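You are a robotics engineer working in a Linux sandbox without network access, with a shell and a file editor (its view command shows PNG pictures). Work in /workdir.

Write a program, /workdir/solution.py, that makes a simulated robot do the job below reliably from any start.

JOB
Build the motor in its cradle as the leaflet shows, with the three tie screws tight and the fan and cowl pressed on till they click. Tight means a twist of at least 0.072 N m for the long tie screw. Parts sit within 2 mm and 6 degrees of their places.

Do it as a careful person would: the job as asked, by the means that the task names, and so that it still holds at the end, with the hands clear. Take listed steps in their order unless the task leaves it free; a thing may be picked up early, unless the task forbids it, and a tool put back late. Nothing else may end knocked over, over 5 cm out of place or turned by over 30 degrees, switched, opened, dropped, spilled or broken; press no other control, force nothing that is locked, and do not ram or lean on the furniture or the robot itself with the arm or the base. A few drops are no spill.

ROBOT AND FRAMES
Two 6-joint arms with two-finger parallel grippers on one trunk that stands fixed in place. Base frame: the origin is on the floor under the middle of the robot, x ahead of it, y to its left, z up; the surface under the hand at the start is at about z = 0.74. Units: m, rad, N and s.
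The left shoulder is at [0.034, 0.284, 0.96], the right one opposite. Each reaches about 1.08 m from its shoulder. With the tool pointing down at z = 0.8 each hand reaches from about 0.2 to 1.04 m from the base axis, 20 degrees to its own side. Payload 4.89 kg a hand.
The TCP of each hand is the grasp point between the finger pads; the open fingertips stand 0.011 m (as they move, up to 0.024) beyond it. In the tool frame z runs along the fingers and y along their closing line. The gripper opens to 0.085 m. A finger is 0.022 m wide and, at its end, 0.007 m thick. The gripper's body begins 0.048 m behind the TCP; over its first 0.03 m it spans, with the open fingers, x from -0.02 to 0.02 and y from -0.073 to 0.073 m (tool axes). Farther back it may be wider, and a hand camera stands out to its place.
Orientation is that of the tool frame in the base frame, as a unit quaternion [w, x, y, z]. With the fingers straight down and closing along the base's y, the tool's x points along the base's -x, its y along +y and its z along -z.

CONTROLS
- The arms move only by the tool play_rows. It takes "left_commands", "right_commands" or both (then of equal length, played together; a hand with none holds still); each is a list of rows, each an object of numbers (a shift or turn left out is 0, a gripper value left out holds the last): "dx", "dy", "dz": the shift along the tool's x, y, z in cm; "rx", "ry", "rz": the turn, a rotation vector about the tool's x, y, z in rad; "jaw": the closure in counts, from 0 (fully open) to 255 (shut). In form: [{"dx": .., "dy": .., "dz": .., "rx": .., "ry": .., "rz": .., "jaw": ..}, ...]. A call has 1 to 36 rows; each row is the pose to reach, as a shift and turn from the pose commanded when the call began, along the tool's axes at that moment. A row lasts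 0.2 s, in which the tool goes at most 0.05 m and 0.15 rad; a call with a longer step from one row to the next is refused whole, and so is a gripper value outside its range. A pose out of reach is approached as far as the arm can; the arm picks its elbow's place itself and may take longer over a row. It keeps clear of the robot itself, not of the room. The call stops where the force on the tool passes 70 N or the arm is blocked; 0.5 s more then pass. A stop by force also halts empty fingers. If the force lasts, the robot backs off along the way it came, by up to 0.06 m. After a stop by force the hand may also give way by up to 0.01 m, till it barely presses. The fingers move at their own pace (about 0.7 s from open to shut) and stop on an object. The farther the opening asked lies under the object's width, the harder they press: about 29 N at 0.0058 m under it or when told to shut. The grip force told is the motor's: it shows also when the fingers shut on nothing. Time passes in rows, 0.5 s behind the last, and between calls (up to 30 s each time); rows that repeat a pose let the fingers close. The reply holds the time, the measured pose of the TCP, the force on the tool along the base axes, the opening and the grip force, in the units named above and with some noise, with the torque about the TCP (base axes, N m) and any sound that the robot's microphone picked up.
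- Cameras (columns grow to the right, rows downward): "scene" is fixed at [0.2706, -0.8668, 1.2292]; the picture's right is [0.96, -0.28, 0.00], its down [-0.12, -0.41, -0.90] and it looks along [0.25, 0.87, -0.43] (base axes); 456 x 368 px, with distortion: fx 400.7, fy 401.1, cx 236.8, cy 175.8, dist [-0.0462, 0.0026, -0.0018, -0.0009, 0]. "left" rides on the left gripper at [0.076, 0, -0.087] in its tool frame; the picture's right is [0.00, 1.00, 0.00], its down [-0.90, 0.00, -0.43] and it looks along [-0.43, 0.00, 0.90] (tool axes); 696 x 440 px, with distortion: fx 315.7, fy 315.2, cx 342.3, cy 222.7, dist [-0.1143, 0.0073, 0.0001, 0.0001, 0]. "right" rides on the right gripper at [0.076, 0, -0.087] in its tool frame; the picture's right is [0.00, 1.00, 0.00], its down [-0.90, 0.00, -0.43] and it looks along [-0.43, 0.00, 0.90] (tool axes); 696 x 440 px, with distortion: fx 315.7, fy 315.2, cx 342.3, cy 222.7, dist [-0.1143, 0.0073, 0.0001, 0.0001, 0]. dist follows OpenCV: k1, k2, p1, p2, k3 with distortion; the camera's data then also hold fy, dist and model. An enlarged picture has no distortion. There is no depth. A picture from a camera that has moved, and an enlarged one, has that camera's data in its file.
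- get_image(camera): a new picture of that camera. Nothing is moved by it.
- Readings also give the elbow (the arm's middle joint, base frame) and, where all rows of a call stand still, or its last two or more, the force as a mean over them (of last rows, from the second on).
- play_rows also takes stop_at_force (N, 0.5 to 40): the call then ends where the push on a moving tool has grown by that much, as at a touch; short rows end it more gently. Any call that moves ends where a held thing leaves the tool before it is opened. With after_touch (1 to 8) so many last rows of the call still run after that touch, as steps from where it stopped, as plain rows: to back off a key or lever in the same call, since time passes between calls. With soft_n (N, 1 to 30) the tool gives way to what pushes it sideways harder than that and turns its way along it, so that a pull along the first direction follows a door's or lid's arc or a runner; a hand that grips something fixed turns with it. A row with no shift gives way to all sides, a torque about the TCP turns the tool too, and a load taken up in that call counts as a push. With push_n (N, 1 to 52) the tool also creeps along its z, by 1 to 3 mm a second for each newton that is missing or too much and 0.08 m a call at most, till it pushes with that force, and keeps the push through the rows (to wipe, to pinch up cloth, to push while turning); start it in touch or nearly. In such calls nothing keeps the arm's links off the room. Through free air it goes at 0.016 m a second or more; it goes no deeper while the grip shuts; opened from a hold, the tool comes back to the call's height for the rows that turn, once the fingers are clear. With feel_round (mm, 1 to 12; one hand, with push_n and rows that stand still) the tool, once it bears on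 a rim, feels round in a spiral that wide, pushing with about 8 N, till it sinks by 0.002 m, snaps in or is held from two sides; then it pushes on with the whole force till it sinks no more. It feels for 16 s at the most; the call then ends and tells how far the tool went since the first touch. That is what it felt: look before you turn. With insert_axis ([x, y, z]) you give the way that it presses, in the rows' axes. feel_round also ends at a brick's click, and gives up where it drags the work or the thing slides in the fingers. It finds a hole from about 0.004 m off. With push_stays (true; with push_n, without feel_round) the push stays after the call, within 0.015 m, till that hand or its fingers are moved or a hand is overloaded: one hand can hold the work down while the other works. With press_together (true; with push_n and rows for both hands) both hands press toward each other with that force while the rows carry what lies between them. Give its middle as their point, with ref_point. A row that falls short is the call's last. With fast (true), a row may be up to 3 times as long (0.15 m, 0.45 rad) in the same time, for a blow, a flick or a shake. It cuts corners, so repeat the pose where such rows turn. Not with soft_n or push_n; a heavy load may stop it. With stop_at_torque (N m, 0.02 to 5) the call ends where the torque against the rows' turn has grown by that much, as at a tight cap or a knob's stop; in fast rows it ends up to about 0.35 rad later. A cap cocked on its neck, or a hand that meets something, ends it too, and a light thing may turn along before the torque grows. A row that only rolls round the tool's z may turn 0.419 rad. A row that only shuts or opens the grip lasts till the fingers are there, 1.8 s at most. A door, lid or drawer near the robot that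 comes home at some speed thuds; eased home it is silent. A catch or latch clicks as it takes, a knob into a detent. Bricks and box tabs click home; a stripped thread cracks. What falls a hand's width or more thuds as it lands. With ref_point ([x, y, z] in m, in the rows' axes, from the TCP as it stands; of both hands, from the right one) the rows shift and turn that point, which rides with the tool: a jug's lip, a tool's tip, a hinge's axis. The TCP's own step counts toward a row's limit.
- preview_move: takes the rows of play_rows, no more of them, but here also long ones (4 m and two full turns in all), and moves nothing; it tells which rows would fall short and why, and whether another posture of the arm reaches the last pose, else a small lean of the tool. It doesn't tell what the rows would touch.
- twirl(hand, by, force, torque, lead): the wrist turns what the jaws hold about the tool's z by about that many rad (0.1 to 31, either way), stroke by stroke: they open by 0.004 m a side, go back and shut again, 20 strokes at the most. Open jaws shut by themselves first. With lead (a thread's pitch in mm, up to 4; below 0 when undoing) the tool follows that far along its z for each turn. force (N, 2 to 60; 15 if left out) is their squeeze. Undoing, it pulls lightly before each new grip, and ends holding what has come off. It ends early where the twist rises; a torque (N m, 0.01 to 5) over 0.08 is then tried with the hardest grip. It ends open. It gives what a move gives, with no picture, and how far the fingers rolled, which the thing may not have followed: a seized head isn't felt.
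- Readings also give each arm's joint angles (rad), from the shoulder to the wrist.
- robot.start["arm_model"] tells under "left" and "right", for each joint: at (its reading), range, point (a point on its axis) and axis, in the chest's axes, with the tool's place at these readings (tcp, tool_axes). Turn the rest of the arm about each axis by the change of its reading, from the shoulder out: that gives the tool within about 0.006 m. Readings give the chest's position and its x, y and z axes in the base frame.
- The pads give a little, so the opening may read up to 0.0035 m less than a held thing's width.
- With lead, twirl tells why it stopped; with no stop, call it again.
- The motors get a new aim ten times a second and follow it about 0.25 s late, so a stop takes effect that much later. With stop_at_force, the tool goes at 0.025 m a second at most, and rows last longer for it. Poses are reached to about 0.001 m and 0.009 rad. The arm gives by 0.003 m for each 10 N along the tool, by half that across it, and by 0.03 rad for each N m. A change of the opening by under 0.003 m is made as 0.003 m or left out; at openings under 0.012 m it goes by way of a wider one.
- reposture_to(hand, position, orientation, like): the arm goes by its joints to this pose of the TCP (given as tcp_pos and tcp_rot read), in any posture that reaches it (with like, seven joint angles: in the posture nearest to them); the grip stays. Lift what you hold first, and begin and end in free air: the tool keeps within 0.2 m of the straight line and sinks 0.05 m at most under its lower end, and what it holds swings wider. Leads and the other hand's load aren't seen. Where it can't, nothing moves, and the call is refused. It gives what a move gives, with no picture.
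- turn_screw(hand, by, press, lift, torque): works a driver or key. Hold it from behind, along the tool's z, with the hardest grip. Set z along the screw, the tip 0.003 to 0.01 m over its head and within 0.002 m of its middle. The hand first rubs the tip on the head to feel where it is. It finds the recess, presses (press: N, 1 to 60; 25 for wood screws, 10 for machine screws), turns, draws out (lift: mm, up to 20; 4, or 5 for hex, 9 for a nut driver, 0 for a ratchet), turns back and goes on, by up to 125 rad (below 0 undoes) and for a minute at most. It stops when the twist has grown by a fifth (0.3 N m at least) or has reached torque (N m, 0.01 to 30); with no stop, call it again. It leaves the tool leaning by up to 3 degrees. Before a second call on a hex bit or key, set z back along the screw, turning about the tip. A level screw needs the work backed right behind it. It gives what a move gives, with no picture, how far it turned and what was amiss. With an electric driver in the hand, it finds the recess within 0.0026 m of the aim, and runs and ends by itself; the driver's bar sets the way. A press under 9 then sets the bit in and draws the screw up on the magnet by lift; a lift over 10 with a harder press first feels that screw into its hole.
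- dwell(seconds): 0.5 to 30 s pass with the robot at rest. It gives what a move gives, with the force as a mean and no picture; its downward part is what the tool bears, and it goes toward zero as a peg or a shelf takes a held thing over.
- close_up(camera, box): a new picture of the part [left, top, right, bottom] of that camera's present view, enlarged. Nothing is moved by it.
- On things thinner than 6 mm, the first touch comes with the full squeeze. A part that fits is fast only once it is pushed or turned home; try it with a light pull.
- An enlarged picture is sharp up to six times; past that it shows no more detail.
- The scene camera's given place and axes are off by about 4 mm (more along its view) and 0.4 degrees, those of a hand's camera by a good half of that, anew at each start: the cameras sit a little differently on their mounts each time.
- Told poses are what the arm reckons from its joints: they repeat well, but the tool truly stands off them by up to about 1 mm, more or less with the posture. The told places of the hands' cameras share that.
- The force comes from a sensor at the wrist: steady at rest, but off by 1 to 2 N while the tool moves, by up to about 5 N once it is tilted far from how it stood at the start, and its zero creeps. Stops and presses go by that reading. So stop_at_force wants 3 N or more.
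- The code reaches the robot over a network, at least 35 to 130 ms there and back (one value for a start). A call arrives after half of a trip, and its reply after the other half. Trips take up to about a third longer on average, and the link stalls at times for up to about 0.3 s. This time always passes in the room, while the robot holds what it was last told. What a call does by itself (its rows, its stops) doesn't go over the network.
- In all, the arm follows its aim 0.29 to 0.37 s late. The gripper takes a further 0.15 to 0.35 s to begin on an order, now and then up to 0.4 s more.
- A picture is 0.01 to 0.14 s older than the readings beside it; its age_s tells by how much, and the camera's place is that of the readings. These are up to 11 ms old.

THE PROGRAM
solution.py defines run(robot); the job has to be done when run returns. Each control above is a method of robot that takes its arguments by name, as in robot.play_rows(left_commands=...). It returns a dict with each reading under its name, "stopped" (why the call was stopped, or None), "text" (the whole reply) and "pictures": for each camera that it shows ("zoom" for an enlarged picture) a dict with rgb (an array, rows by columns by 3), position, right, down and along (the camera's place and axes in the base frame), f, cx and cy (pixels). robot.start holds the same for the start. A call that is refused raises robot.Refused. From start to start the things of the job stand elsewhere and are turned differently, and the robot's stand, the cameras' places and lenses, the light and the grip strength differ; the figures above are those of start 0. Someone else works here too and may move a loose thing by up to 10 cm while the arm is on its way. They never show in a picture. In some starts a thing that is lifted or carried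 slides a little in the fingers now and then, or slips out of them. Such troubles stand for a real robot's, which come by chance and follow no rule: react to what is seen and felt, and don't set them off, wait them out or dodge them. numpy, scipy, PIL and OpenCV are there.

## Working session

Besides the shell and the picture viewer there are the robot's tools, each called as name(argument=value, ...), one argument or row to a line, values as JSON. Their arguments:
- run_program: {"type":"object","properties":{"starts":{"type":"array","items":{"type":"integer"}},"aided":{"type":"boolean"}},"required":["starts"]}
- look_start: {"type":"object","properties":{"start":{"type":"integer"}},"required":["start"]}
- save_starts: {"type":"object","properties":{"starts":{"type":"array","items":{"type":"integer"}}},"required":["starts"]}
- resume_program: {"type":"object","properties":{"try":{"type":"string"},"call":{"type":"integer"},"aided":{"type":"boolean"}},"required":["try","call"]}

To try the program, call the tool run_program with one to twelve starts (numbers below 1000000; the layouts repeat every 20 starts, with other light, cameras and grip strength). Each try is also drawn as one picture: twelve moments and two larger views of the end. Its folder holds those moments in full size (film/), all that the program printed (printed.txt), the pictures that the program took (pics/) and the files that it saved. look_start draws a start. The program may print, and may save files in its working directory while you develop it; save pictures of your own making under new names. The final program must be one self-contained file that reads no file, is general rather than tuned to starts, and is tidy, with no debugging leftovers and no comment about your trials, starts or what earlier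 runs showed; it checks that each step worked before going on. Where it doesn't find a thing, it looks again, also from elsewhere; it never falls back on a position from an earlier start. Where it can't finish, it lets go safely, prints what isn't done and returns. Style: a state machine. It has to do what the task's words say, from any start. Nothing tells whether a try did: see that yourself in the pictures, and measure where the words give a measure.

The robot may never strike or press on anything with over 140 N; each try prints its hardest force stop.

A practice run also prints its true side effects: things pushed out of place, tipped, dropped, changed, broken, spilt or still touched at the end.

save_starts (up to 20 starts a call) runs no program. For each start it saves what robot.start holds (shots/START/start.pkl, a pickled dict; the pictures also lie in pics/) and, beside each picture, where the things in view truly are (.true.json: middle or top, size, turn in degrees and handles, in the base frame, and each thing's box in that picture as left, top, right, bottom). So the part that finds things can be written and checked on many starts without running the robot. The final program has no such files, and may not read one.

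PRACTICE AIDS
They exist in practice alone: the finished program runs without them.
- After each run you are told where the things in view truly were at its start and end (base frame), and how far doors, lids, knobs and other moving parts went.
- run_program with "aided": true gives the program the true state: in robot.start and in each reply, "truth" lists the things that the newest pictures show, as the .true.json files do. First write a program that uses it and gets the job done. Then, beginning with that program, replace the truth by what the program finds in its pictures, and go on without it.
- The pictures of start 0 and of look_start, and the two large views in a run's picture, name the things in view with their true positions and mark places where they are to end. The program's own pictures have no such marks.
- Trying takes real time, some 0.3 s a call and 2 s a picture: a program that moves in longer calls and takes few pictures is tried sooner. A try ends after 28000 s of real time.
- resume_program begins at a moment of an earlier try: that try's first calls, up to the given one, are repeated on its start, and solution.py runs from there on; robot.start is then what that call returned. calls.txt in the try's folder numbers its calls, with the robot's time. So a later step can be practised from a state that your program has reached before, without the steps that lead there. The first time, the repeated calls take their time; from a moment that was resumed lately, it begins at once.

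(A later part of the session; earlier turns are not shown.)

```bash
cd /workdir; cat src/f_task.py
```

```text
# ---------------------------------------------------------------------- steps

class Grasp:
    """Where the fingers take a part.  Lengths are given in mm, angles in degrees.

    width, height: the width that is gripped, and the height on the part that the fingertips aim at.
    yaws: the first hand yaw against the part that suits the fingers, and how it repeats.
    spare, pinch: how much wider than the part the fingers open, and how much narrower they are told to shut.
    """

    def __init__(self, width, height, yaws=(0, 0), spare=14, pinch=9):
        self.width, self.point, self.yaws = width * MM, UP * height * MM, np.multiply(yaws, DEG)
        self.opening, self.shut = (width + spare) * MM, max(width - pinch, 0) * MM


class Step:
    """How one part is taken and set.  Lengths are given in mm.

    top, side: the grasp from above, and the one across the part for when it has fallen over.
    base, spot: the thing that it is aimed at, and the place on that.
    seat, lead: the height of its foot over the table when set, and how much higher it first meets its base.
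    short, drop: how far over its seat it may be let go, and the height over its seat that it is lowered to.
    press: the opening and the force with which the fingertips push it home; clicks: it clicks as it gets there.
    """

    def __init__(self, shape, top, side, base, seat, lead, short=2, drop=-8, spot=(0, 0), press=None, clicks=False):
        self.shape, self.top, self.side, self.base = shape, top, side, base
        self.seat, self.lead, self.short, self.drop = np.array([seat, lead, short, drop]) * MM
        self.spot, self.press, self.clicks = np.array([*spot, 0]) * MM, press, clicks


STEPS = [
    Step(FLANGE, Grasp(32.8, 14.8, (0, 60), spare=10), None, CRADLE, 31, 11),
    Step(BEARING, Grasp(26, 2.5), Grasp(26, 4), FLANGE, 47, 6, short=5.5, press=(13, 25)),
    Step(STATOR, Grasp(58, 38), Grasp(58, 20), FLANGE, 41, 14),
    Step(ROTOR, Grasp(9, 99), Grasp(31, 56), STATOR, 15.3, 92),
    Step(BEARING, Grasp(26, 2.5), Grasp(26, 4), ROTOR, 103.8, 42, short=12, press=(13, 25)),
    Step(SHIELD, Grasp(34.4, 31), None, ROTOR, 87, 39),
    *(Step(SCREW, Grasp(8.8, 47), Grasp(5, 28), SHIELD, 54.5, 59, short=36, drop=27, spot=spot, press=(0, 4))
      for spot in Shape.spots(BOSSES)),
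    Step(DRIVER, Grasp(30, 149, (0, 90), pinch=30), Grasp(24, 122), HOLDER, 2, 72, short=4),
    Step(SEAL, Grasp(20, 2, pinch=2.5), Grasp(20, 4.5, pinch=2.5), ROTOR, 124, 22, short=20.5, press=(13, 12)),
    Step(FAN, Grasp(46, 2, (22.5, 45)), Grasp(46, 4, (22.5, 45)), ROTOR, 133.7, 12, short=6, press=(13, 30),
         clicks=True),
    Step(COWL, Grasp(58, 14), Grasp(58, 12), SHIELD, 113, 34, short=6, press=(0, 30), clicks=True),
]
SCREW_STEPS = [step for step in STEPS if step.shape is SCREW]

# Places of the left hand; those of the right are mirrored.
LOOKOUTS = [(0.36, 0.24, 1.12), (0.45, 0.2, 1.14), (0.4, 0.38, 1.1), (0.4, 0.08, 1.1)]
PARK = (0.38, 0.58, 1.12)
HANDOVER, HANDOVER_YAW = (0.35, 0.15, 0.99), 68 * DEG

CALIBRATION = [(0.26, 0, 0, 0), (0.2, 0, 12, 0), (0.21, 90, 30, 0), (0.21, -90, 10, 0), (0.23, 130, 35, 0),
               (0.24, 45, 55, 30), (0.22, 0, 35, 0)]    # distance, yaw, slant and pitch of the views of the cradle
LEANS = np.array([0, -12, 12, -20, 20, -30, 30]) * DEG  # for a part too near the arm's base for an upright hand
FALLEN_OVER = 50 * DEG                                  # a part tilted by more is taken across and handed over
RUN_DOWN = 5.5 * MM                                     # the driver's tip in a screw that is home, under a loose one's top
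TWIST = 0.12                                            # N m, well over what counts as tight
SETBACKS = 14                                           # how many one step may have


class Trouble(Exception):
    """Something that the job can't go on with."""


class Builder:
    """The state machine: each state is a method that returns the next state."""

    def __init__(self, robot):
        self.robot = robot
        self.arms = {side: Arm(robot, side) for side in ("left", "right")}
        self.arm = self.arms["left"]                     # the arm in work; the other is parked, or is the giver
        self.bench = Bench()
        self.todo = list(STEPS)
        self.slack_screws = list(SCREW_STEPS)
        self.thing = None                                # the part in work
        self.picker = self.grasp = self.approach = None  # the arm that takes it, and how: the hand's yaw and lean
        self.hold = None                                 # its pose in the tool frame while it is held
        self.giver = None                                # the arm that holds it out to the other
        self.before = None                               # the arm, its pose and its view of the motor without the part
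        self.bad_yaws = []                               # those at which a grip of this part has failed
        self.setbacks = self.misses = 0

    def run(self):
        state = self.survey
        try:
            while state:
                state = state()
        except (Trouble, self.robot.Refused) as trouble:
            self.give_up(trouble)

    @property
    def step(self):
        return self.todo[0]

    def again(self, state, why):
        """Counts a setback and goes on with the state that mends it."""
        why = f"the {self.step.shape.name} {why}"
        self.setbacks += 1
        if self.setbacks > SETBACKS:
            raise Trouble(why)
        print(why + "; trying again")
        return state

    def lost(self):
        return self.again(self.search, "has slipped out of the fingers")

    # ------------------------------------------------------------ moving about

    def other(self, arm):
        return self.arms["right" if arm.side == "left" else "left"]

    def use(self, arm):
        """Hands the work to an arm and parks the other."""
        if arm is not self.arm:
            self.travel(self.arm.mirrored(PARK))
            self.arm = arm

    def travel(self, goal, opening=None):
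        """Goes to the goal in an arch as high as the things on the way need.  Returns whether it got there."""
        arm, posts = self.arm, self.bench.posts(self.thing if self.hold else None)
        body = underside(max(arm.opening, opening or 0))
        if self.hold:
            body = np.vstack([body, self.thing.shape.hull(self.hold)])
        poses, lifts = [arm.aim] + arm.line(arm.aim, goal, 0.015), []
        for pose in poses:
            beside, above = gaps(pose.at(body), posts)
            lifts.append(max((18 if self.hold else 10) * MM - above[beside < 15 * MM].min(initial=1.0), 0))
        lifts = arch(np.array(lifts))
        bends = np.nonzero(np.r_[1, np.diff(lifts, 2) < -1e-5, 1])[0]
        return arm.move(*(poses[k].raised(lifts[k]) for k in bends), goal,
                        jaw=None if opening is None else jaw_count(opening))

    def measure(self, thing, shift, reach, angles=(0.2, 0.2, 4), sure=1.0):
        """Fits a thing anew near where it was; a sure fit replaces its pose."""
        shape = thing.shape
        view = self.arm.look(shape.hull(thing.pose), reach + 3 * MM)
        if self.hold:
            view.blockers.append((self.thing.shape, self.held()))
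        if self.giver:
            view.blockers.append((fingers(self.giver.opening), self.giver.pose))
        spread = slack(shift, angles, lever=-thing.pose.R @ shape.middle * thing.astray)
        variants = shape.turns(thing.pose) if reach > 10 * MM else None
        fit = match(view, shape, thing.pose, spread, self.bench.solids(thing), reach, variants)
        if fit.score > shape.sure * sure:
            thing.pose = fit.pose
        return fit.score > shape.sure * sure

    # ------------------------------------------------------- getting to know it

    def scan(self, shapes):
        """Looks for waiting things from where the hand is: widely first, then closely at what is left unexplained."""
        arm, bench = self.arm, self.bench
        wide = arm.picture([110, 0, 574, 293])
        bench.learn(wide, arm.table, [shape for shape in shapes if shape not in (SCREW, DRIVER)])
        if set(shapes) & set(bench.missing()):
            bench.learn(arm.overview(), arm.table, [shape for shape in bench.missing() if shape is not SCREW])
        for patch in patches(bench.riddles(wide, arm.table)):
            if set(shapes) & set(bench.missing()):
                bench.learn(arm.look(wide.on_level(corners(patch), arm.table), 10 * MM), arm.table, bench.missing())

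    def lookouts(self):
        """Goes from one place with a view of the table to the next."""
        for place in LOOKOUTS:
            for arm in (self.arm, self.other(self.arm)):
                self.use(arm)
                self.travel(arm.mirrored(place), 0.085)
                yield

    def survey(self):
        for _ in self.lookouts():
            self.scan(self.bench.missing())
            if not self.bench.missing():
                return self.calibrate
        raise Trouble("not found: " + ", ".join(shape.name for shape in self.bench.missing()))

    def calibrate(self):
        """Finds how each camera sits on its hand from views of the cradle."""
        cradle = self.bench.having(CRADLE)[0]
        for arm in (self.arms["right"], self.arms["left"]):
            self.use(arm)
            views = []
            for distance, yaw, slant, pitch in CALIBRATION:
                angles = np.array([-yaw * arm.sign, slant, pitch]) * DEG
                pose = arm.viewpoint(cradle.pose.at(UP * 0.034), distance, *angles)
                if clearance(pose.at(underside(arm.opening)), self.bench.posts()) > 12 * MM and self.travel(pose):
                    views.append(arm.look(CRADLE.hull(cradle.pose), 8 * MM))
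            arm.mount, cradle.pose, agreeing = calibrated(views, CRADLE, Pose([*cradle.pose.p[:2], TABLE], cradle.pose.R))
            if agreeing < 3:
                raise Trouble("the cradle doesn't show well enough to calibrate the cameras")
            arm.table = cradle.pose.p[2]
        self.bench.forget(cradle)
        self.bench.built.append(cradle)
        self.bench.stands.append(Thing(PLATE, cradle.pose))
        return self.choose

    # ---------------------------------------------------- finding a lost part

    def search(self):
        """Looks for a part that is gone: in what has changed about the motor, then all over the table."""
        shape, last = self.thing.shape, self.thing.pose.p
        self.hold = None
        self.bench.forget(self.thing)
        self.arm.move(self.arm.aim.raised(0.06), step=0.02)
        self.dismiss_giver()
        for _ in self.lookouts():
            self.scan([shape])
            if shape not in self.bench.missing():
                return self.choose
        raise Trouble(f"the {shape.name} isn't to be found")

    # ---------------------------------------------------------- taking a part

    def choose(self):
        """Settles which part is next, and with which hand and how it can be taken."""
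        if not self.todo:
            return self.finish
        step = self.step
        thing = self.thing = self.bench.having(step.shape)[0]
        if thing.astray and self.in_place(step.short if step.press else 2 * MM):
            return self.settle_in
        self.grasp = step.top if thing.pose.tilt < FALLEN_OVER else step.side
        for arm in sorted(self.arms.values(), key=lambda arm: -arm.sign * thing.pose.p[1]):
            if not thing.astray:
                thing.pose.p[2] = arm.table + step.shape.sunk
            for self.approach in self.approaches() if self.grasp else ():
                hand = self.grip_pose()[0]
                if arm.reaches(hand.raised(0.2), hand.moved([-10 * MM, 0, 0])):
                    self.picker = arm
                    return self.sight
        raise Trouble(f"the {step.shape.name} lies where no hand can take it")

    def approaches(self):
        """For each lean of the hand the yaw that leaves most room and turns the wrist least."""
        pose = self.thing.pose
        yaws, upright = np.arange(-5, 6) * 15 * DEG, 0
        if self.grasp is self.step.side:
            upright = np.clip(pose.tilt - np.pi / 2, -30 * DEG, 30 * DEG)
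            if pose.tilt < np.pi - FALLEN_OVER:
                yaws = wrap(np.arctan2(-pose.R[1, 2], -pose.R[0, 2]) + np.array([0, -10, 10]) * DEG)
        for lean in upright + LEANS:
            rooms = [min(self.grip_pose((yaw, lean))[1], 12 * MM) - abs(wrap(yaw - np.median(yaws))) * MM
                     - 15 * MM * sum(abs(wrap(yaw - bad, np.pi)) < 25 * DEG for bad in self.bad_yaws) for yaw in yaws]
            yield yaws[np.argmax(rooms)], lean

    def grip_pose(self, approach=None):
        """The hand's pose on the part, as deep as there is room for; and how much room the fingers have there."""
        grasp, pose, (yaw, lean) = self.grasp, self.thing.pose, approach or self.approach
        first, period = grasp.yaws
        if period:
            yaw += wrap(pose.yaw + first - yaw, period)
        axes, beyond = tool(pose.p, yaw, lean).R, 10 * MM
        play = beyond - 1.5 * MM
        if grasp is self.step.top:
            axes, beyond = swing(UP, pose.R[:, 2]) @ axes, 0
            play = self.thing.shape.height - grasp.point[2] - 3 * MM
        posts, body = self.bench.posts(self.thing), underside(grasp.opening)
        for back in np.arange(0, play, 0.5 * MM):
            hand = Pose(pose.at(grasp.point), axes) * Pose(UP * (beyond - back - fingertip_reach(grasp.width)))
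            points = hand.at(body)
            room = clearance(points, posts)
            if room > 0.7 * MM and hand.at(underside(grasp.width))[:, 2].min() > self.arm.table + 0.7 * MM:
                return hand, room - back
        return hand, room - play - 10 * MM

    def sight(self):
        """Measures what the part is to go on, with the hand that will bring it and at the yaw that it will have."""
        step, hand = self.step, self.grip_pose()[0]
        self.use(self.picker if self.grasp is step.top else self.other(self.picker))
        arm, base = self.arm, self.bench.topmost(SHIELD if step.shape is DRIVER else step.base)
        keyed = step.shape.period and self.grasp is step.top and step.shape is not DRIVER
        yaw = heading(self.hand_for(0, hand.inverse() * self.thing.pose)) if keyed else 0
        self.travel(arm.viewpoint(self.bench.topmost(CRADLE).pose.at(UP * 0.034), 0.27, yaw, 12 * DEG), 0.085)
        self.measure(base, (1, 1, 0.3), 4 * MM, (0.5, 0.5, 1))
        self.before = arm, arm.aim, arm.overview()
        self.use(self.picker)
        return self.locate

    def locate(self):
        """Measures the part from over it, first from afar and then from just before the grip."""
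        thing, grasp = self.thing, self.grasp
        top = thing.shape.hull(thing.pose)[:, 2].max() - thing.pose.at(grasp.point)[2] + 10 * MM
        far = max(top + 20 * MM, self.arm.table + 85 * MM - thing.pose.at(grasp.point)[2])
< truncated lines 286-294 >
... arm, grasp, thing = self.arm, self.grasp, self.thing
        goal = self.grip_pose()[0]
        above = goal * Pose(UP * goal.local(arm.aim.p)[2])
        arm.move(above)
        if not arm.move(goal, step=0.005, stop_at_force=6):
            if norm(arm.pose.p - goal.p) > 3 * MM:
                arm.move(above)
                self.bad_yaws.append(heading(goal))
                return self.again(self.offer if self.giver else self.search, "is in the fingers' way")
            goal = goal * Pose(UP * (goal.local(arm.pose.p)[2] - 0.7 * MM))
            arm.move(goal)
        arm.settle(goal)
        arm.grip(grasp.shut)
        if not self.gripping():
            arm.grip(grasp.opening)
            arm.move(above)
            return self.again(self.offer if self.giver else self.search, "didn't come between the fingers")
        hold = arm.pose.inverse() * thing.pose
        hold = swung(hold, grasp.point, hold.R[:, 2] * [1, 0, 1])
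        hold.p[1] += np.mean(arm.middles or [0]) - hold.at(grasp.point)[1]
        self.dismiss_giver()
        self.hold, self.misses, stand = hold, 0, thing.stand()
        arm.clicks = self.other(arm).clicks = 0
        self.bench.take(thing)
        arm.move(arm.aim.raised(sum(shape.height for shape, _ in stand) + 12 * MM), step=0.01)
        if grasp is self.step.side:
            return self.present
        return self.set_down if self.approach[1] else self.aim_driver if thing.shape is DRIVER else self.carry

    def gripping(self, arm=None, grasp=None):
        arm, grasp = arm or self.arm, grasp or self.grasp
        return abs(arm.opening - grasp.width + 1.5 * MM) < 3 * MM and arm.squeeze > 2

    def clicked(self):
        return self.step.clicks and any(arm.clicks for arm in self.arms.values())

    def held(self):
        return self.arm.pose * self.hold

    def check_hold(self):
        """Measures how the part sits in the fingers, where it may have slid down.  Returns whether it shows there."""
        arm, shape, guess, from_top = self.arm, self.thing.shape, self.held(), self.grasp is self.step.top
        view = arm.look(np.vstack([shape.hull(guess), shape.hull(guess.raised(-8 * MM))]), 3 * MM)
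        pivot = self.grasp.point + UP * min(18 * MM, (shape.height - self.grasp.point[2]) / 2) * from_top
        spread = slack((1, 0.6, 0.7), (0.3, 1.5, 3), arm.pose.R, -guess.R @ pivot)
        swings = [swung(guess, pivot, turn(arm.pose.R[:, 1] * angle * DEG) @ guess.R[:, 2])
                  for angle in ((-3, -1.5, 0, 1.5, 3) if shape is DRIVER else (0,))]
        slides = [Pose(pose.p + way * slide * MM, pose.R @ yawed(angle * DEG)) for pose in swings
                  for way in ([-UP] if from_top else [-UP, arm.pose.R[:, 2]]) for slide in range(-2, 19, 2)
                  for angle in ((-4, 0, 4) if shape.period else (0,))]
        still, slid = (match(view, shape, guess, spread, reach=2.5 * MM, variants=poses, tries=4)
                       for poses in (swings, slides))
        fit = slid if slid.score > still.score + 0.05 else still
        if fit.score > shape.sure:
            self.hold = arm.pose.inverse() * fit.pose
            if from_top:
                arm.middles.append(self.hold.at(pivot)[1])
        return fit.score > shape.sure

    def lower(self, depth, force=None):
        """Goes down till the part meets more than the fingers can push without sliding on it."""
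        self.arm.move(self.arm.aim.raised(-depth), step=0.0015, stop_at_force=force or max(0.38 * self.arm.squeeze, 4))
        self.arm.rest()

    def let_go(self):
        self.thing.pose, self.hold = self.held(), None
        self.arm.grip(self.grasp.opening)

    def over_free_place(self, axes):
        """Brings the part, turned to these axes, close over a free place of the table that the hand reaches upright."""
        arm, shape = self.arm, self.thing.shape
        hull = shape.hull(Pose(R=axes))
        middle, room = hull.mean(0), np.ptp(hull[:, :2], axis=0).max() / 2 + 25 * MM
        for place in self.bench.free_places(self.held().p, room)[:40]:
            foot = np.array([*place, arm.table])
            if arm.reaches(tool(foot + UP * 0.2), tool(foot + [-25 * MM, 0, 20 * MM])):
                shift = [-middle[0], -middle[1], 20 * MM - hull[:, 2].min()]
                return self.travel(Pose(foot + shift, axes) * self.hold.inverse())
        raise Trouble(f"there is no place to put the {shape.name} down")

    def set_down(self):
        """Stands the part on the table, to take it anew."""
        arm, thing = self.arm, self.thing
        if self.over_free_place(yawed(self.held().yaw)):
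            self.lower(28 * MM)
        if not self.gripping():
            return self.lost()
        if self.held().p[2] > arm.table + 18 * MM:
            return self.again(self.set_down, "doesn't come down on the table")
        self.let_go()
        thing.pose, thing.astray = Pose(thing.pose.p, yawed(thing.pose.yaw)), False
        self.bench.loose.insert(0, thing)
        arm.move(arm.aim.raised(thing.shape.height + 15 * MM - self.grasp.point[2]))
        return self.choose

    # ------------------------------------------- handing a fallen part over

    def present(self):
        """Turns the hand till the part that lay is upright, where the other hand can take it from above."""
        arm, axis = self.arm, self.hold.R[:, 2]
        pitch = -abs(np.arctan2(-axis[0], -axis[2]))
        place = arm.mirrored(HANDOVER).p + UP * 0.27 * max(-np.cos(pitch), 0)
        yaw = HANDOVER_YAW * arm.sign
        arrived = self.travel(tool(place, yaw)) and arm.move(tool(place, yaw, pitch))
        if not self.gripping():
            return self.lost()
        if not arrived:
            return self.again(self.present, "didn't get to the other hand")
        self.check_hold()
        self.thing.pose, self.hold = self.held(), None
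        self.giver, self.arm = arm, self.other(arm)
        return self.offer

    def offer(self):
        """Plans the other hand's grip, with its fingers across the giver's."""
        self.giver.rest()
        if not self.gripping(self.giver, self.step.side):
            return self.lost()
        self.grasp, self.approach = self.step.top, ((HANDOVER_YAW - np.pi / 2) * self.giver.sign, 0)
        return self.locate

    def dismiss_giver(self):
        """The hand that held the part out lets go, draws back and parks."""
        if self.giver:
            giver, self.giver = self.giver, None
            giver.grip(self.step.side.opening)
            giver.move(giver.aim * Pose(-UP * 0.07), step=0.02)
            giver.move(giver.aim * Pose(-UP * 0.05), tool(giver.mirrored(PARK).p, heading(giver.aim)), giver.mirrored(PARK))

    # --------------------------------------------------------- setting a part

    def place(self):
        """The pose that the part is to have, but for a yaw that it may differ by."""
        step, base = self.step, self.bench.topmost(self.step.base)
        mouth = min(self.arm.table + step.seat + step.lead - base.pose.p[2], base.shape.height)
        keyed = self.bench.topmost({SHIELD: FLANGE, DRIVER: HOLDER}.get(step.shape, CRADLE))
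        return Pose([*base.pose.at(step.spot + UP * mouth)[:2], self.arm.table + step.seat], yawed(keyed.pose.yaw))

    def in_place(self, short):
        """Whether the part is at its place, or at most that far over it."""
        shape, pose, place = self.step.shape, self.thing.pose, self.place()
        off = pose.at(shape.middle) - place.at(shape.middle)
        turned = abs(wrap(pose.yaw - place.yaw, shape.period)) if shape.period and shape is not DRIVER else 0
        return norm(off[:2]) < 2.5 * MM + shape.height / 40 and -3 * MM < off[2] < short and max(pose.tilt, turned) < 6 * DEG

    def hand_for(self, height, hold=None):
        """The hand's pose that holds the part upright over its place, that high over its seat."""
        shape, place, hold = self.step.shape, self.place(), hold or self.hold
        yaw = -heading(hold.inverse())
        if shape.period:
            yaw = yaw if self.thing.astray else self.thing.pose.yaw
            yaw += wrap(place.yaw - yaw, shape.period)
        return Pose(place.p + UP * height, yawed(yaw)) * hold.inverse()

    def carry(self):
        """Brings the part over its place and measures how it sits in the fingers."""
        step = self.step
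        arrived = self.travel(self.hand_for(step.lead + 20 * MM))
        if not self.gripping():
            return self.lost()
        if not arrived:
            return self.again(self.carry, "didn't get to its place")
        if step.shape is not SCREW:
            self.check_hold()
        if self.misses or step.shape is DRIVER:
            self.measure(self.bench.topmost(step.base), (1, 1, 0.3), 3 * MM, (0.2, 0.2, 1))
        return self.insert

    def insert(self):
        """Lowers the part by feel.  After a miss it tries again, farther and farther round the aim."""
        arm, step = self.arm, self.step
        aside = yawed(2.4 * self.misses)[:, 0] * 0.8 * MM * np.sqrt(self.misses)
        start = self.hand_for(step.lead + 12 * MM).moved(aside)
        arm.move(start, step=0.01)
        arm.settle(start, self.hold.p, (0.35 if step.shape is SCREW else 0.6) * MM)
        self.lower(step.lead + 12 * MM - step.drop, 4 if step.shape is SCREW else None)
        if not self.gripping():
            return self.lost()
        if self.held().p[2] - self.place().p[2] > step.short and not self.clicked():
            arm.move(start, step=0.01)
            self.misses += 1
            return self.again(self.set_down if self.misses == 4 and not step.shape.stand else self.carry, "doesn't go in")
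        self.let_go()
        return self.settle_in

    def settle_in(self):
        """Notes the part as part of the motor, or the driver as back in its holder."""
        thing = self.thing
        self.bench.forget(thing)
        (self.bench.loose if thing.shape is DRIVER else self.bench.built).append(thing)
        thing.astray = False
        return self.press if self.step.press else self.check

    def press(self):
        """Pushes the part home with the fingertips, and feels how high it sits then."""
        arm, step, thing = self.arm, self.step, self.thing
        opening, force = step.press[0] * MM, step.press[1]
        start = fingertips(thing.pose.at(UP * (thing.shape.height + 6 * MM)), opening, heading(arm.aim))
        if norm((arm.aim.p - start.p)[:2]) > 5 * MM:
            self.travel(start.raised(15 * MM))
        arm.move(start.raised(max(arm.aim.p[2] - start.p[2], 0)))
        arm.grip(opening)
        for harder in (1, 1.5):
            arm.move(start)
            arm.move(start.raised(self.place().p[2] - thing.pose.p[2] - 10 * MM - harder * force * 0.3 * MM),
                     step=0.001, stop_at_force=harder * force)
            arm.rest()
            high = arm.pose.p[2] - fingertip_reach(arm.opening) - thing.shape.height - self.place().p[2]
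            if step.clicks and not self.clicked():
                home = harder > 1 and high < 0.8 * MM
            else:
                home = high < 1.8 * MM
            if home and high > -3 * MM:
                return self.check
        return self.again(self.search, "doesn't sit home")

    def check(self):
        """Draws the hand back and looks whether the part sits at its place."""
        arm, step, thing = self.arm, self.step, self.thing
        thing.pose.p[2] = arm.table + step.seat
        clear = fingertips(thing.pose.at(UP * (max(thing.shape.height, 30 * MM) + 25 * MM)), 0, heading(arm.aim))
        arm.move(arm.aim.raised(max(clear.p[2] - arm.aim.p[2], 0)))
        self.travel(clear, 0.07)
        if step.shape is not SCREW and not (self.measure(thing, (2, 2, 1), 6 * MM, sure=0.75) and self.in_place(4 * MM)):
            return self.again(self.search, "doesn't show at its place")
        if step.shape is not DRIVER or not self.slack_screws:
            self.todo.pop(0)
            self.setbacks, self.bad_yaws = 0, []
        return self.choose

    # ------------------------------------------------------------ the screws

    def over_screw(self, height):
        """The upright hand's pose with the driver's tip that high over the top of a loose screw."""
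        step = self.slack_screws[0]
        head = self.bench.topmost(SHIELD).pose.at(step.spot + UP * 26 * MM)
        head[2] = self.arm.table + step.seat + SCREW.height + height
        return tool(head - DOWN @ self.hold.p)

    def aim_driver(self):
        """Holds the driver over the next screw and measures its tip; one that sits askew goes back to be taken anew."""
        arm = self.arm
        if not self.slack_screws:
            return self.carry
        arrived = self.travel(self.over_screw(24 * MM))
        if not self.gripping():
            return self.lost()
        if not arrived:
            return self.again(self.aim_driver, "didn't get to the screw")
        if not self.check_hold():
            return self.again(self.carry, "doesn't show in the fingers")
        slid = self.hold.p[2] - self.grasp.point[2] - fingertip_reach(arm.opening)
        askew = norm(self.hold.p[:2]) > 7 * MM or slid > 12 * MM
        return self.again(self.carry, "sits askew in the fingers") if askew else self.tighten

    def tighten(self):
        """Turns a screw till the twist rises.  A screw counts as tight once it takes the twist without turning."""
        arm, start = self.arm, self.over_screw(12 * MM)
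        arm.move(start.raised(arm.aim.p[2] - start.p[2]), start, step=0.015)
        arm.settle(start, self.hold.p)
        arm.move(arm.aim.raised(-27 * MM), step=0.001, stop_at_force=4)
        touched = arm.stopped and self.over_screw(0).p[2] - arm.pose.p[2] < 11 * MM
        arm.move(arm.aim.raised(6 * MM))
        turned = 0
        for _ in range(5 if touched and self.gripping() else 0):
            turned += arm.turn_screw(by=60, press=10, lift=4, torque=TWIST)
            if arm.stopped:
                break
        sunk = self.over_screw(0).p[2] - arm.pose.p[2]
        twisted = "twist has grown" in (arm.stopped or "")
        arm.move(arm.aim.raised(sunk + 15 * MM), step=0.005)
        screw = self.slack_screws.pop(0)
        if turned > 1.5:
            self.slack_screws += [other for other in SCREW_STEPS if other not in [screw, *self.slack_screws]]
        if turned > 1.5 or not (twisted and RUN_DOWN < sunk < 3 * RUN_DOWN):
            self.slack_screws.append(screw)
        return self.aim_driver if turned > 1.5 or screw not in self.slack_screws else self.again(self.aim_driver, "didn't get the screw tight")

    # -------------------------------------------------------------- the ends

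    def finish(self):
        self.travel(self.arm.mirrored(PARK))
        print("The motor is built.")

    def give_up(self, trouble):
        print(f"Stopped: {trouble}. Not done: " + ", ".join(step.shape.name for step in self.todo))


def run(robot):
    Builder(robot).run()
```

```bash
cd /workdir; sed -n 278,300p src/f_task.py; cat dev/build.sh; cat dev/log.py; cat dev/cfg.py; cat dev/cfg_zoo.py
```

```text
        self.use(self.picker)
        return self.locate

    def locate(self):
        """Measures the part from over it, first from afar and then from just before the grip."""
        thing, grasp = self.thing, self.grasp
        top = thing.shape.hull(thing.pose)[:, 2].max() - thing.pose.at(grasp.point)[2] + 10 * MM
        far = max(top + 20 * MM, self.arm.table + 85 * MM - thing.pose.at(grasp.point)[2])
        for height, shift, reach in ((far, 3, 14 * MM), (top + 4 * MM, 2, 4 * MM)):
            self.travel(self.grip_pose()[0] * Pose(-UP * height), grasp.opening)
            level, tilt = (1, 1) if thing.astray else (0.3, 0.2)
            if not self.measure(thing, (shift, shift, level), reach, (tilt, tilt, 4)) and not self.giver:
                return self.again(self.search, "isn't where it was")
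        return self.grip

    def grip(self):
        arm, grasp, thing = self.arm, self.grasp, self.thing
        goal = self.grip_pose()[0]
        above = goal * Pose(UP * goal.local(arm.aim.p)[2])
        arm.move(above)
        if not arm.move(goal, step=0.005, stop_at_force=6):
            if norm(arm.pose.p - goal.p) > 3 * MM:
                arm.move(above)
#!/bin/bash
# usage: build.sh [extra files]  -> solution.py
cd /workdir; cat src/[a-z]_*.py "$@" > solution.py


# ===== development logging (not part of the final file)
import pickle as _pk, os as _os, time as _time, traceback as _tb, re as _re
np.set_printoptions(precision=2, suppress=True, linewidth=200)
_S = {'n': 0, 'b': None, 'calls': 0, 't': 0, 'truth': None}
_LOG = open('log.txt', 'w')
def _p(*a):
    print(*a, file=_LOG); _LOG.flush()
_print = print
def print(*a, **k):
    _print(*a, **k)
    if not k: _p('!!', *a)
def _f(p):
    return '(%.1f %.1f %.1f)' % tuple((np.asarray(p) - [0, 0, 0.74]) * 1000)
def _tv(pose):
    return '(%.1f %.1f)' % (pose.R[0, 2] / DEG, pose.R[1, 2] / DEG)
_KNOWN = {}
def _truth(things):
    things = things['things'] if isinstance(things, dict) else things
    for t in things:
        name = t['name'].split()[-1]; c = np.array(t['centre']); old = _KNOWN.setdefault(name, [])
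        if any(norm(c - o[0]) < 0.0016 and abs(t.get('tilt', 0) - o[1]) < 2 and abs(wrap(t['yaw'] - o[2], 360)) < 3 for o in old): continue
        many = {'bearing': 2, 'screw': 3}.get(name, 1)
        if len(old) >= many and _S['calls'] > 2: _p('     truth', name, '(%.0f %.0f %.0f)' % tuple((c - [0, 0, .74]) * 1000), 'yaw', t['yaw'], 'tilt', t.get('tilt'))
        old.append((c, t.get('tilt', 0), t['yaw']))
        if many == 1: del old[:-1]
class _Robot:
    def __init__(s, r): s.r = r; s.start = r.start; s.Refused = r.Refused
    def __getattr__(s, name):
        def call(**k):
            _S['calls'] += 1
            try: rep = getattr(s.r, name)(**k)
            except s.r.Refused as e:
                _p('  #%d %s REFUSED %s' % (_S['calls'], name, e)); raise
            _S['t'] = rep.get('time_s', _S['t'])
            if rep.get('truth'): _truth(rep['truth']); _S['truth'] = rep['truth']
            if name in ('close_up', 'get_image', 'preview_move'):
                if name == 'preview_move': _p('  preview', rep['text'][:300])
                return rep
            side = k.get('hand') or ('left' if 'left_commands' in k else 'right' if 'right_commands' in k else _S['b'].arm.side)
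            rows = k.get(side + '_commands', [])
            opt = {a: b for a, b in k.items() if 'commands' not in a and a != 'hand'}
            w, x, y, z = rep[side + '_tcp_rot']; P = Pose(rep[side + '_tcp_pos'], Rotation.from_quat([x, y, z, w]).as_matrix())
            extra = [l for l in rep['text'].split('\n') if not _re.match(r'(time_s|left_|right_|chest|truth|left joints|right joints)', l) and l.strip()]
            _p('  #%d t%.0f %s %s n%d %s -> %s h%.1f lean%s F%s M%s w%.1f g%.0f %s' % (_S['calls'], _S['t'], side[0], name, len(rows), opt or '', _f(P.p), heading(P) / DEG, _tv(P),
               rep[side + '_wrist_force'], rep[side + '_moment'], rep[side + '_gripper_width'] * 1000, rep[side + '_finger_force'], ' | '.join(extra)[:600]))
            return rep
        return call
def _draw(view, shape, fit, guess, blockers, tag):
    im = np.clip(view.image, 0, 255).astype(np.uint8)[:, :, ::-1].copy()
    for u, v in Outline(view, shape, fit.pose, blockers, spacing=7).uv: cv2.circle(im, (int(round(u)), int(round(v))), 1, (0, 0, 255), -1)
    _S['n'] += 1; name = 'm%03d_%s_%s.jpg' % (_S['n'], tag, shape.name.split()[-1])
    cv2.putText(im, '%.2f' % fit.score, (3, 32), 0, 0.6, (255, 0, 0), 2); cv2.imwrite(name, im); return name
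_match = match
def match(view, shape, guess, spread, blockers=(), *a, **k):
    fit = _match(view, shape, guess, spread, blockers, *a, **k)
    import sys
    who = sys._getframe(1).f_code.co_name
    if who == 'check_hold': _S['holds'] = _S.get('holds', 0) + 1
    if who not in ('sightings', 'calibrated', 'hunt'):
        name = _draw(view, shape, fit, guess, blockers, _S.get('state', ''))
        _pk.dump(dict(call=view.call, camera=(view.camera.p, view.camera.R), shape=shape.name, guess=(guess.p, guess.R), fit=(fit.pose.p, fit.pose.R), spread=spread, tint=view.tint,
                      tool=view.tool, opening=view.opening, blockers=[(s.name, p.p, p.R) for s, p in [*blockers, *view.blockers[1:]]], who=who, pic=view.pic), open(name[:-4] + '.pkl', 'wb'))
        _p('   fit %s %s score %.2f at %s yaw %.1f tilt %s moved %s dyaw %.1f' % (name[:4], shape.name, fit.score, _f(fit.pose.p), fit.pose.yaw / DEG, _tv(fit.pose), (fit.pose.p - guess.p) * 1000, wrap(fit.pose.yaw - guess.yaw) / DEG), who)
    return fit
_picture = Arm.picture
def _pic(self, box):
    v = _picture(self, box); v.call = _S['calls']; v.tool = (self.pose.p, self.pose.R); v.opening = self.opening; return v
Arm.picture = _pic
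_vinit = View.__init__
def _vi(self, picture, *a):
    _vinit(self, picture, *a); self.pic = dict(picture); self.pic['rgb'] = cv2.imencode('.jpg', np.ascontiguousarray(picture['rgb']), [1, 97])[1]
View.__init__ = _vi
def _wrap(name):
    f = getattr(Builder, name)
    def g(self, *a, **k):
        _S['state'] = name
        _p('== %s %s  (call %d, t %.0f)' % (name, self.todo[0].shape.name if self.todo else '', _S['calls'], _S['t']))
        if name in ('choose', 'aim_driver', 'search', 'present', 'carry'): _save(self, name)
        if STOP(self, name): return None
        r = f(self, *a, **k)
        if name == 'survey': _p('   ', [(t.shape.name, _f(t.pose.p), round(t.worth, 2)) for t in self.bench.loose])
        if name == 'calibrate': _p('   ', [(s, a.mount.p * 1000, turn_vector(a.mount.R) * 1000, a.table) for s, a in self.arms.items()])
        if self.hold: _p('    hold', self.hold.p * 1000, _tv(self.hold))
        return r
    g.__name__ = name; setattr(Builder, name, g)
_NAMES = {id(v): k for k, v in globals().items() if isinstance(v, Shape)}
View.__getstate__ = lambda s: dict(pic=s.pic, camera=s.camera, tint=s.tint, opening=s.opening, tool=s.tool)
def _vset(s, d):
    pic = dict(d['pic']); pic['rgb'] = cv2.imdecode(pic['rgb'], 1); s.__init__(pic, None, d['tint']); s.camera = d['camera']; s.opening = d['opening']; s.tool = d['tool']; s.blockers = [(fingers(s.opening), Pose(*s.tool))]
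View.__setstate__ = _vset
class _P(_pk.Pickler):
    def persistent_id(s, o):
        if isinstance(o, Shape) and id(o) in _NAMES: return ('shape', _NAMES[id(o)])
        if isinstance(o, Step): return ('step', STEPS.index(o))
        if isinstance(o, _Robot): return ('robot', 0)
        if isinstance(o, Grasp): return ('grasp', [g for s in STEPS for g in (s.top, s.side)].index(o))
        if isinstance(o, type) and o.__name__ in globals() and globals()[o.__name__] is o and o is not Rotation: return ('class', o.__name__)
class _U(_pk.Unpickler):
    def persistent_load(s, i): return {'shape': globals().get, 'class': globals().get, 'step': STEPS.__getitem__, 'grasp': [g for s in STEPS for g in (s.top, s.side)].__getitem__, 'robot': lambda _: _S['robot']}[i[0]](i[1])
def _save(b, name):
    _P(open('s%03d_%s.pkl' % (_S['calls'], name), 'wb')).dump({k: v for k, v in b.__dict__.items() if k != 'survey'})
for _n in ('survey calibrate choose sight locate grip carry insert press check finish tighten aim_driver set_down give_up search present offer').split():
    if hasattr(Builder, _n): _wrap(_n)
def run(robot):
    robot = _S['robot'] = _Robot(robot)
    global START
    START = ([n for n, k in globals().get('KEYS', {}).items() if norm(np.r_[robot.start['left_tcp_pos'], robot.start['right_tcp_pos']] - k) < 0.002] + [-1])[0]
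    if robot.start.get('truth'): _truth(robot.start['truth'])
    try:
        if RESUME:
            b = Builder.__new__(Builder); b.__dict__ = _U(open(RESUME, 'rb')).load(); _S['b'] = b
            name = _os.path.basename(RESUME)[:-4]; _S['calls'] = int(name[1:].split('_')[0])
            first = getattr(b, name.split('_', 1)[1])
            if 'HOOK' in globals(): first = HOOK(b) or first
            b.survey = first
        else:
            b = _S['b'] = Builder(robot)
            if 'SETUP' in globals(): SETUP(b)
        b.run()
    except Exception:
        _p(_tb.format_exc()); print(_tb.format_exc()[-600:])
    print('calls', _S['calls'], 't', _S['t'], 'todo', [s.shape.name for s in b.todo])
RESUME = None
def STOP(b, name): return b.setbacks>3
RESUME = None
def STOP(b, name): return b.setbacks > 5
ZOO = {1001: 1, 1002: 2, 1003: 3, 1004: 4, 1005: 5, 1006: 6, 1007: 6}
def _raw(v): return dict(pic=v.pic, camera=(v.camera.p, v.camera.R), tint=v.tint, tool=v.tool, opening=v.opening)
def drop_move(b, goal, share):
    """travels to the goal and opens the fingers after that share of the rows"""
    arm = b.arm; rec = []
    play = arm.play; arm.play = lambda poses, *a, **k: rec.extend(poses) or False
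    b.travel(goal); del arm.play
    rows = arm.commands(rec[:36]); rr = rows[arm.side + '_commands']
    for r in rr[max(0, int(round(share * (len(rr) - 1))) - 2):]: r['jaw'] = round(jaw_count(min(b.grasp.width + 0.016, 0.085)))
    arm.take(b.robot.play_rows(**rows)); arm.aim = arm.pose if arm.stopped else rec[:36][-1]
def SETUP(b):
    _p('START', START, _os.getcwd())
    if START not in ZOO: return
    rng = np.random.default_rng(START); first = ZOO[START]; carry0, aim0 = b.carry, b.aim_driver
    def zoo():
        k = STEPS.index(b.step)
        if k < first: return carry0()
        base = b.step.base; shape = b.step.shape
        goal = b.arm.aim; head = np.array([*b.bench.topmost(CRADLE).pose.p[:2], b.arm.table + (b.step.seat + b.step.lead if shape is not DRIVER else 0.125) + 0.02])
        if b.step.spot.any(): head += b.step.spot
        goal = tool(head - DOWN @ b.hold.p)
        share = rng.uniform(0.72, 0.95) if k == first else rng.uniform(0.35, 1.0)
        drop_move(b, goal, share); b.hold = None; b.arm.rest(2.0)
        arm, pose, before = b.before; b.arm.move(b.arm.aim.raised(0.06)); b.travel(pose, 0.085); wide = arm.overview()
        rec = dict(shape=shape.name, before=_raw(before), after=_raw(wide), table=arm.table, share=share, views=[], solids=[(s.name, p.p, p.R) for s, p in b.bench.solids()])
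        def where():
            th = _S['truth']; th = th['things'] if isinstance(th, dict) else th
            c = [t for t in th if t['name'].split()[-1] == shape.name.split()[-1] and not any(o.shape is shape and norm(o.pose.at(shape.middle) - t['centre']) < 0.008 for o in b.bench.loose + b.bench.built + gone)]
            return c[0] if c else None
        t = where()
        if t is None:
            b.travel(arm.mirrored(LOOKOUTS[0])); rec['lookout'] = _raw(arm.overview()); t = where()
        _p('ZOO', shape.name, round(share, 2), t and (_f(t['centre']), t['yaw'], t['tilt']))
        if t:
            rec['truth'] = t; c = np.array(t['centre']); r = max(shape.height / 2, shape.radius) * 1.15 + 0.012
            gone.append(Thing(shape, Pose(c - shape.middle)))
            box = c + r * np.array([[1, 0, 0], [-1, 0, 0], [0, 1, 0], [0, -1, 0]])
            rec['views'].append(_raw(arm.look(box)))
            if c[2] > 0.735 and abs(c[1]) < 0.55 and 0.25 < c[0] < 0.66:
                for yaw, slant in ((0, 15), (70 * np.sign(-arm.sign), 30)):
                    pose = arm.viewpoint(c, 0.2 + max(0, 0.86 - c[2]) + (0.08 if c[1] < -0.17 else 0), yaw * DEG, slant * DEG)
                    if b.travel(pose): rec['views'].append(_raw(arm.look(box)))
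        _pk.dump(rec, open('zoo%02d.pkl' % k, 'wb'))
        b.todo.pop(0); b.setbacks = 0
        return b.choose
    gone = []
    b.carry = b.aim_driver = zoo
    sight0 = b.bench.topmost
    def topmost(shape):
        try: return sight0(shape)
        except IndexError: return Thing(shape, sight0(CRADLE).pose.raised([s for s in STEPS if s.shape is shape][0].seat))
    b.bench.topmost = topmost
    globals()['_save'] = lambda *a: None
    def search():
        b.hold = None; b.arm.move(b.arm.aim.raised(0.08)); b.bench.forget(b.thing); b.todo.pop(0); b.setbacks = 0; return b.choose
    b.search = search
```

```bash
cd /workdir; cat dev/h5.py; cat dev/zoo.py; cat dev/h2.py; cat dev/sl.py; ls runs | tail -30; ls dev
```

```text
from zoo import *
import time
from multiprocessing import Pool
cv2.setNumThreads(1)
def one(f):
    r=zoo(f); t=r.get('truth'); sh=r['shape']
    if not t or len(r['views'])<2 or sh.height<2.5*sh.radius: return None
    b=Bench(); b.built=[Thing(*s) for s in r['solids']]
    a=r['after']; a.tint=a.table_colour()
    m=changes(r['before'],a,r['table']); P=patches(m)
    c=a.project(np.array(t['centre']))
    d=[np.linalg.norm(np.argwhere(p)[:,::-1]-c,axis=1).min() for p in P]
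    head='%-8s %-6s t%3d y%4d %s'%(r['id'],sh.name.split()[-1][-6:],t['tilt'],t['yaw'],' '.join('%d%s'%(p.sum(),'*'*bool(x<20)) for p,x in zip(P,d)))
    res=[]; im=None
    for k,p in enumerate(P[:2]):
        spot=b.landing(a,np.argwhere(p).mean(0)[::-1],r['table'])
        def mark(v): return np.float32(np.clip(2*v.strangeness(v.pixels())-2,-1,1)*~v.covered(r['solids']+v.blockers,int(2*MM*v.scale(spot))))
        marks=[(a,np.float32(np.where(p,1,np.minimum(mark(a),0))))]+[(v,mark(v)) for v in r['views'][1:]]
        posts=b.posts()
        def floor(pts): 
            beside,_=gaps(pts.reshape(-1,3),posts)
            return np.where(beside<0,posts[:,3],r['table']).max(1).reshape(pts.shape[:-1])
        t0=time.time(); fit=lying(marks,sh,spot,floor); t0=time.time()-t0
        ax=fit.pose.R[:,2]
        res.append('%s%02d/%d/t%d/y%d'%('*'*bool(d[k]<20),fit.score*100,norm(fit.pose.at(sh.middle)-t['centre'])/MM,fit.pose.tilt/DEG,np.arctan2(ax[1],ax[0])/DEG))
        if d[k]<20 or im is None:
            w=r['views'][1]; im=draw(w,[(sh,fit.pose)],s=1); c=w.project(fit.pose.at(UP*sh.height)); cv2.circle(im,tuple(int(x) for x in c),25,(0,255,0),2); cv2.putText(im,r['id'],(3,30),0,1,(0,0,255),2)
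    return '%-44s t%2.0f '%(head,t0)+'  '.join(res),im
if __name__=='__main__':
    F=[f for f in FILES if not sys.argv[1:] or any(a in f.replace('/zoo','-') for a in sys.argv[1:])]
    out=[o for o in Pool(2).map(one,F,1) if o]
    for o in sorted(out,key=lambda o:o[0][9:15]): print(o[0])
    mont('/workdir/v/a.jpg',[o[1] for o in out],6 if len(out)>16 else 4,scale=0.42 if len(out)>16 else 0.6)
import sys; sys.path.insert(0,'/workdir/dev')
from geo import *
for _f in ['/workdir/src/d_arm.py','/workdir/src/e_bench.py']: exec(compile(open(_f).read(),_f,'exec'))
SH={s.name:s for s in list(globals().values()) if isinstance(s,Shape)}
def mk(d):
    pic=dict(d['pic']); pic['rgb']=cv2.imdecode(pic['rgb'],1)
    v=View(pic,None,d['tint']); v.camera=Pose(*d['camera']); v.tool=Pose(*d['tool']); v.blockers=[(fingers(d['opening']),v.tool)]; v.rgb=pic['rgb']
    return v
def zoo(f):
    r=pickle.load(open(f,'rb')); r['shape']=SH[r['shape']]; r['f']=f; r['id']=f.split('_start')[1].replace('/zoo','-')[:-4]
    for k in ('before','after','lookout'):
        if k in r: r[k]=mk(r[k])
    r['views']=[mk(v) for v in r['views']]; r['solids']=[(SH[n],Pose(p,R)) for n,p,R in r['solids']]
    return r
FILES=sorted(glob.glob('/workdir/runs/035_*/zoo*.pkl'))
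def bgr(v): return v.rgb[:,:,::-1].copy()
from zoo import *
import time
from multiprocessing import Pool
cv2.setNumThreads(1)
def one(f):
    r=zoo(f); t=r.get('truth'); sh=r['shape']
    if not t or len(r['views'])<2: return None
    b=Bench(); b.built=[Thing(*s) for s in r['solids']]
    a,v=r['after'],r['views'][0]; a.tint=a.table_colour()
    m=changes(r['before'],a,r['table']); P=patches(m)
    c=a.project(np.array(t['centre']))
    d=[np.linalg.norm(np.argwhere(p)[:,::-1]-c,axis=1).min() for p in P]
    head='%-8s %-6s t%3d %s'%(r['id'],sh.name.split()[-1][-6:],t['tilt'],' '.join('%d%s'%(p.sum(),'*'*bool(x<20)) for p,x in zip(P,d)))
    if not P or min(d)>40: return head,bgr(v)
    p=P[int(np.argmin(d))]
    patch=a.read(np.float32(p),a.project(v.camera.p+v.rays(v.pixels())))>0.5
    if not patch.any(): return head,bgr(v)
    land=b.landing(a,np.argwhere(p).mean(0)[::-1],r['table'])[2]
    levels=[r['table']]+[land]*bool(land>r['table']+0.008)
    w=r['views'][-1]; v0=v
    if sh.height>2.5*sh.radius: v,w=v.hues(),w.hues()
    t0=time.time(); fits=hunt(v,sh,patch,levels,r['solids'])
    both=[confirmed(v,w,sh,f.pose,r['solids']) for f in fits[:4]]; t0=time.time()-t0
    pickle.dump([(f.pose.p,f.pose.R,f.score) for f in fits],open('/tmp/h_%s.pkl'%r['id'],'wb'))
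    fmt=lambda fits:' '.join('%02d/%d/%d'%(f.score*100,norm(f.pose.at(sh.middle)-t['centre'])/MM,f.pose.tilt/DEG) for f in fits)
    best=max(both,key=lambda f:f.score)
    im=draw(r['views'][-1],[(sh,best.pose)],r['solids']); cv2.putText(im,r['id'],(3,30),0,1,(0,0,255),2)
    return '%-38s t%2.0f '%(head,t0)+fmt(fits[:4])+' || '+fmt(sorted(both,key=lambda f:-f.score)[:3]),im
if __name__=='__main__':
    F=[f for f in FILES if not sys.argv[1:] or any(a in f.replace('/zoo','-') for a in sys.argv[1:])]
    out=[o for o in Pool(2).map(one,F,1) if o]
    for o in sorted(out,key=lambda o:o[0][9:15]): print(o[0])
    mont('/workdir/v/a.jpg',[o[1] for o in out],8 if len(out)>16 else 4,scale=0.33 if len(out)>16 else 0.6)
#!/usr/bin/env python3
"""short log: sl.py RUN [from] [to] : states, fits, truth, stops, messages"""
import sys,re,glob
run=glob.glob('/workdir/runs/'+sys.argv[1])[0]; a=sys.argv[2] if len(sys.argv)>2 else '=='; b=sys.argv[3] if len(sys.argv)>3 else None
on=False; out=[]; truth=[]
for l in open(run+'/log.txt'):
    l=l.rstrip()
    if not on and re.search(a,l): on=True
    elif on and b and re.search(b,l): break
    if not on or 'preview' in l or l.startswith('    hold') or l.startswith('    [('): continue
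    if l.startswith('=='): m=re.match(r'== (\w+) (.*?) *\(call (\d+)',l); out.append('\n' * (m[1] in('choose','aim_driver'))+'[%s%s %s]'%(m[1],' '+m[2] if m[1]=='choose' else '',m[3])); continue
    m=re.match(r'\s+fit (m\d+) (.*) score (\S+) at (\(.*?\)) yaw (\S+) tilt (\(.*?\)) moved \[(.*?)\] dyaw (\S+)',l)
    if m:
        d=[float(x) for x in m[7].split()]; out.append('%s %s %s%s'%(m[1],m[2].split()[-1],m[3][1:],' d(%.1f %.1f %.1f)'%tuple(d) if max(map(abs,d))>1.2 else '')); continue
    if 'truth' in l: truth.append(l.strip()[6:].replace('.0','').replace('yaw ','y').replace('tilt ','t')); continue
    m=re.match(r'\s+#(\d+) t\d+ (\w) (\w+) n\d+ (.*?) -> (\(.*?\)) h(\S+) lean(\(.*?\)) F(\[.*?\]) M.*? w(\S+) g(\d+) ?(.*)',l)
    if m:
        t=m[11]; t=re.sub(r'stopped in row (\d+) .*?: the force on the tool changed.*',r'STOP',t); t=re.sub(r'stopped in row \d+ .*?: (.{0,30}).*',r'\1',t)
        if t or m[3]=='turn_screw': out.append('#%s %s w%s %s%s'%(m[1],m[5],m[9],t,' T:'+truth[-1] if truth else ''))
        truth=[]; continue
    out.append(l.strip())
print(' '.join(out).replace(' \n','\n'))
017_start0
018_start0
019_start0
020_start0
021_start0
022_start4
023_start0
024_start0
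025_start0
026_start0
027_start0
028_start0
029_start0
030_start0
031_start0
032_start0
032_start1
032_start10
032_start2
032_start3
032_start7
033_start0
035_start0
035_start10
035_start1001
035_start1002
035_start1003
035_start1004
035_start1005
035_start1006
MR.pkl
base0.py
build.sh
cfg.py
cfg_driver.py
cfg_side.py
cfg_zoo.py
f_task_old.py
geo.py
h1.py
h2.py
h3.py
h4.py
h5.py
ik.py
key_table.py
keys.py
lg.sh
log.py
mont.py
rect.py
sl.py
src_032
src_035
sub.py
t1.py
t10.py
t11.py
t12.py
t13.py
t14.py
t15.py
t2.py
t3.py
t4.py
t5.py
t6.py
t7.py
t8.py
t9.py
x1.py
x2.py
x3.py
x4.py
x5.py
zoo.py
```

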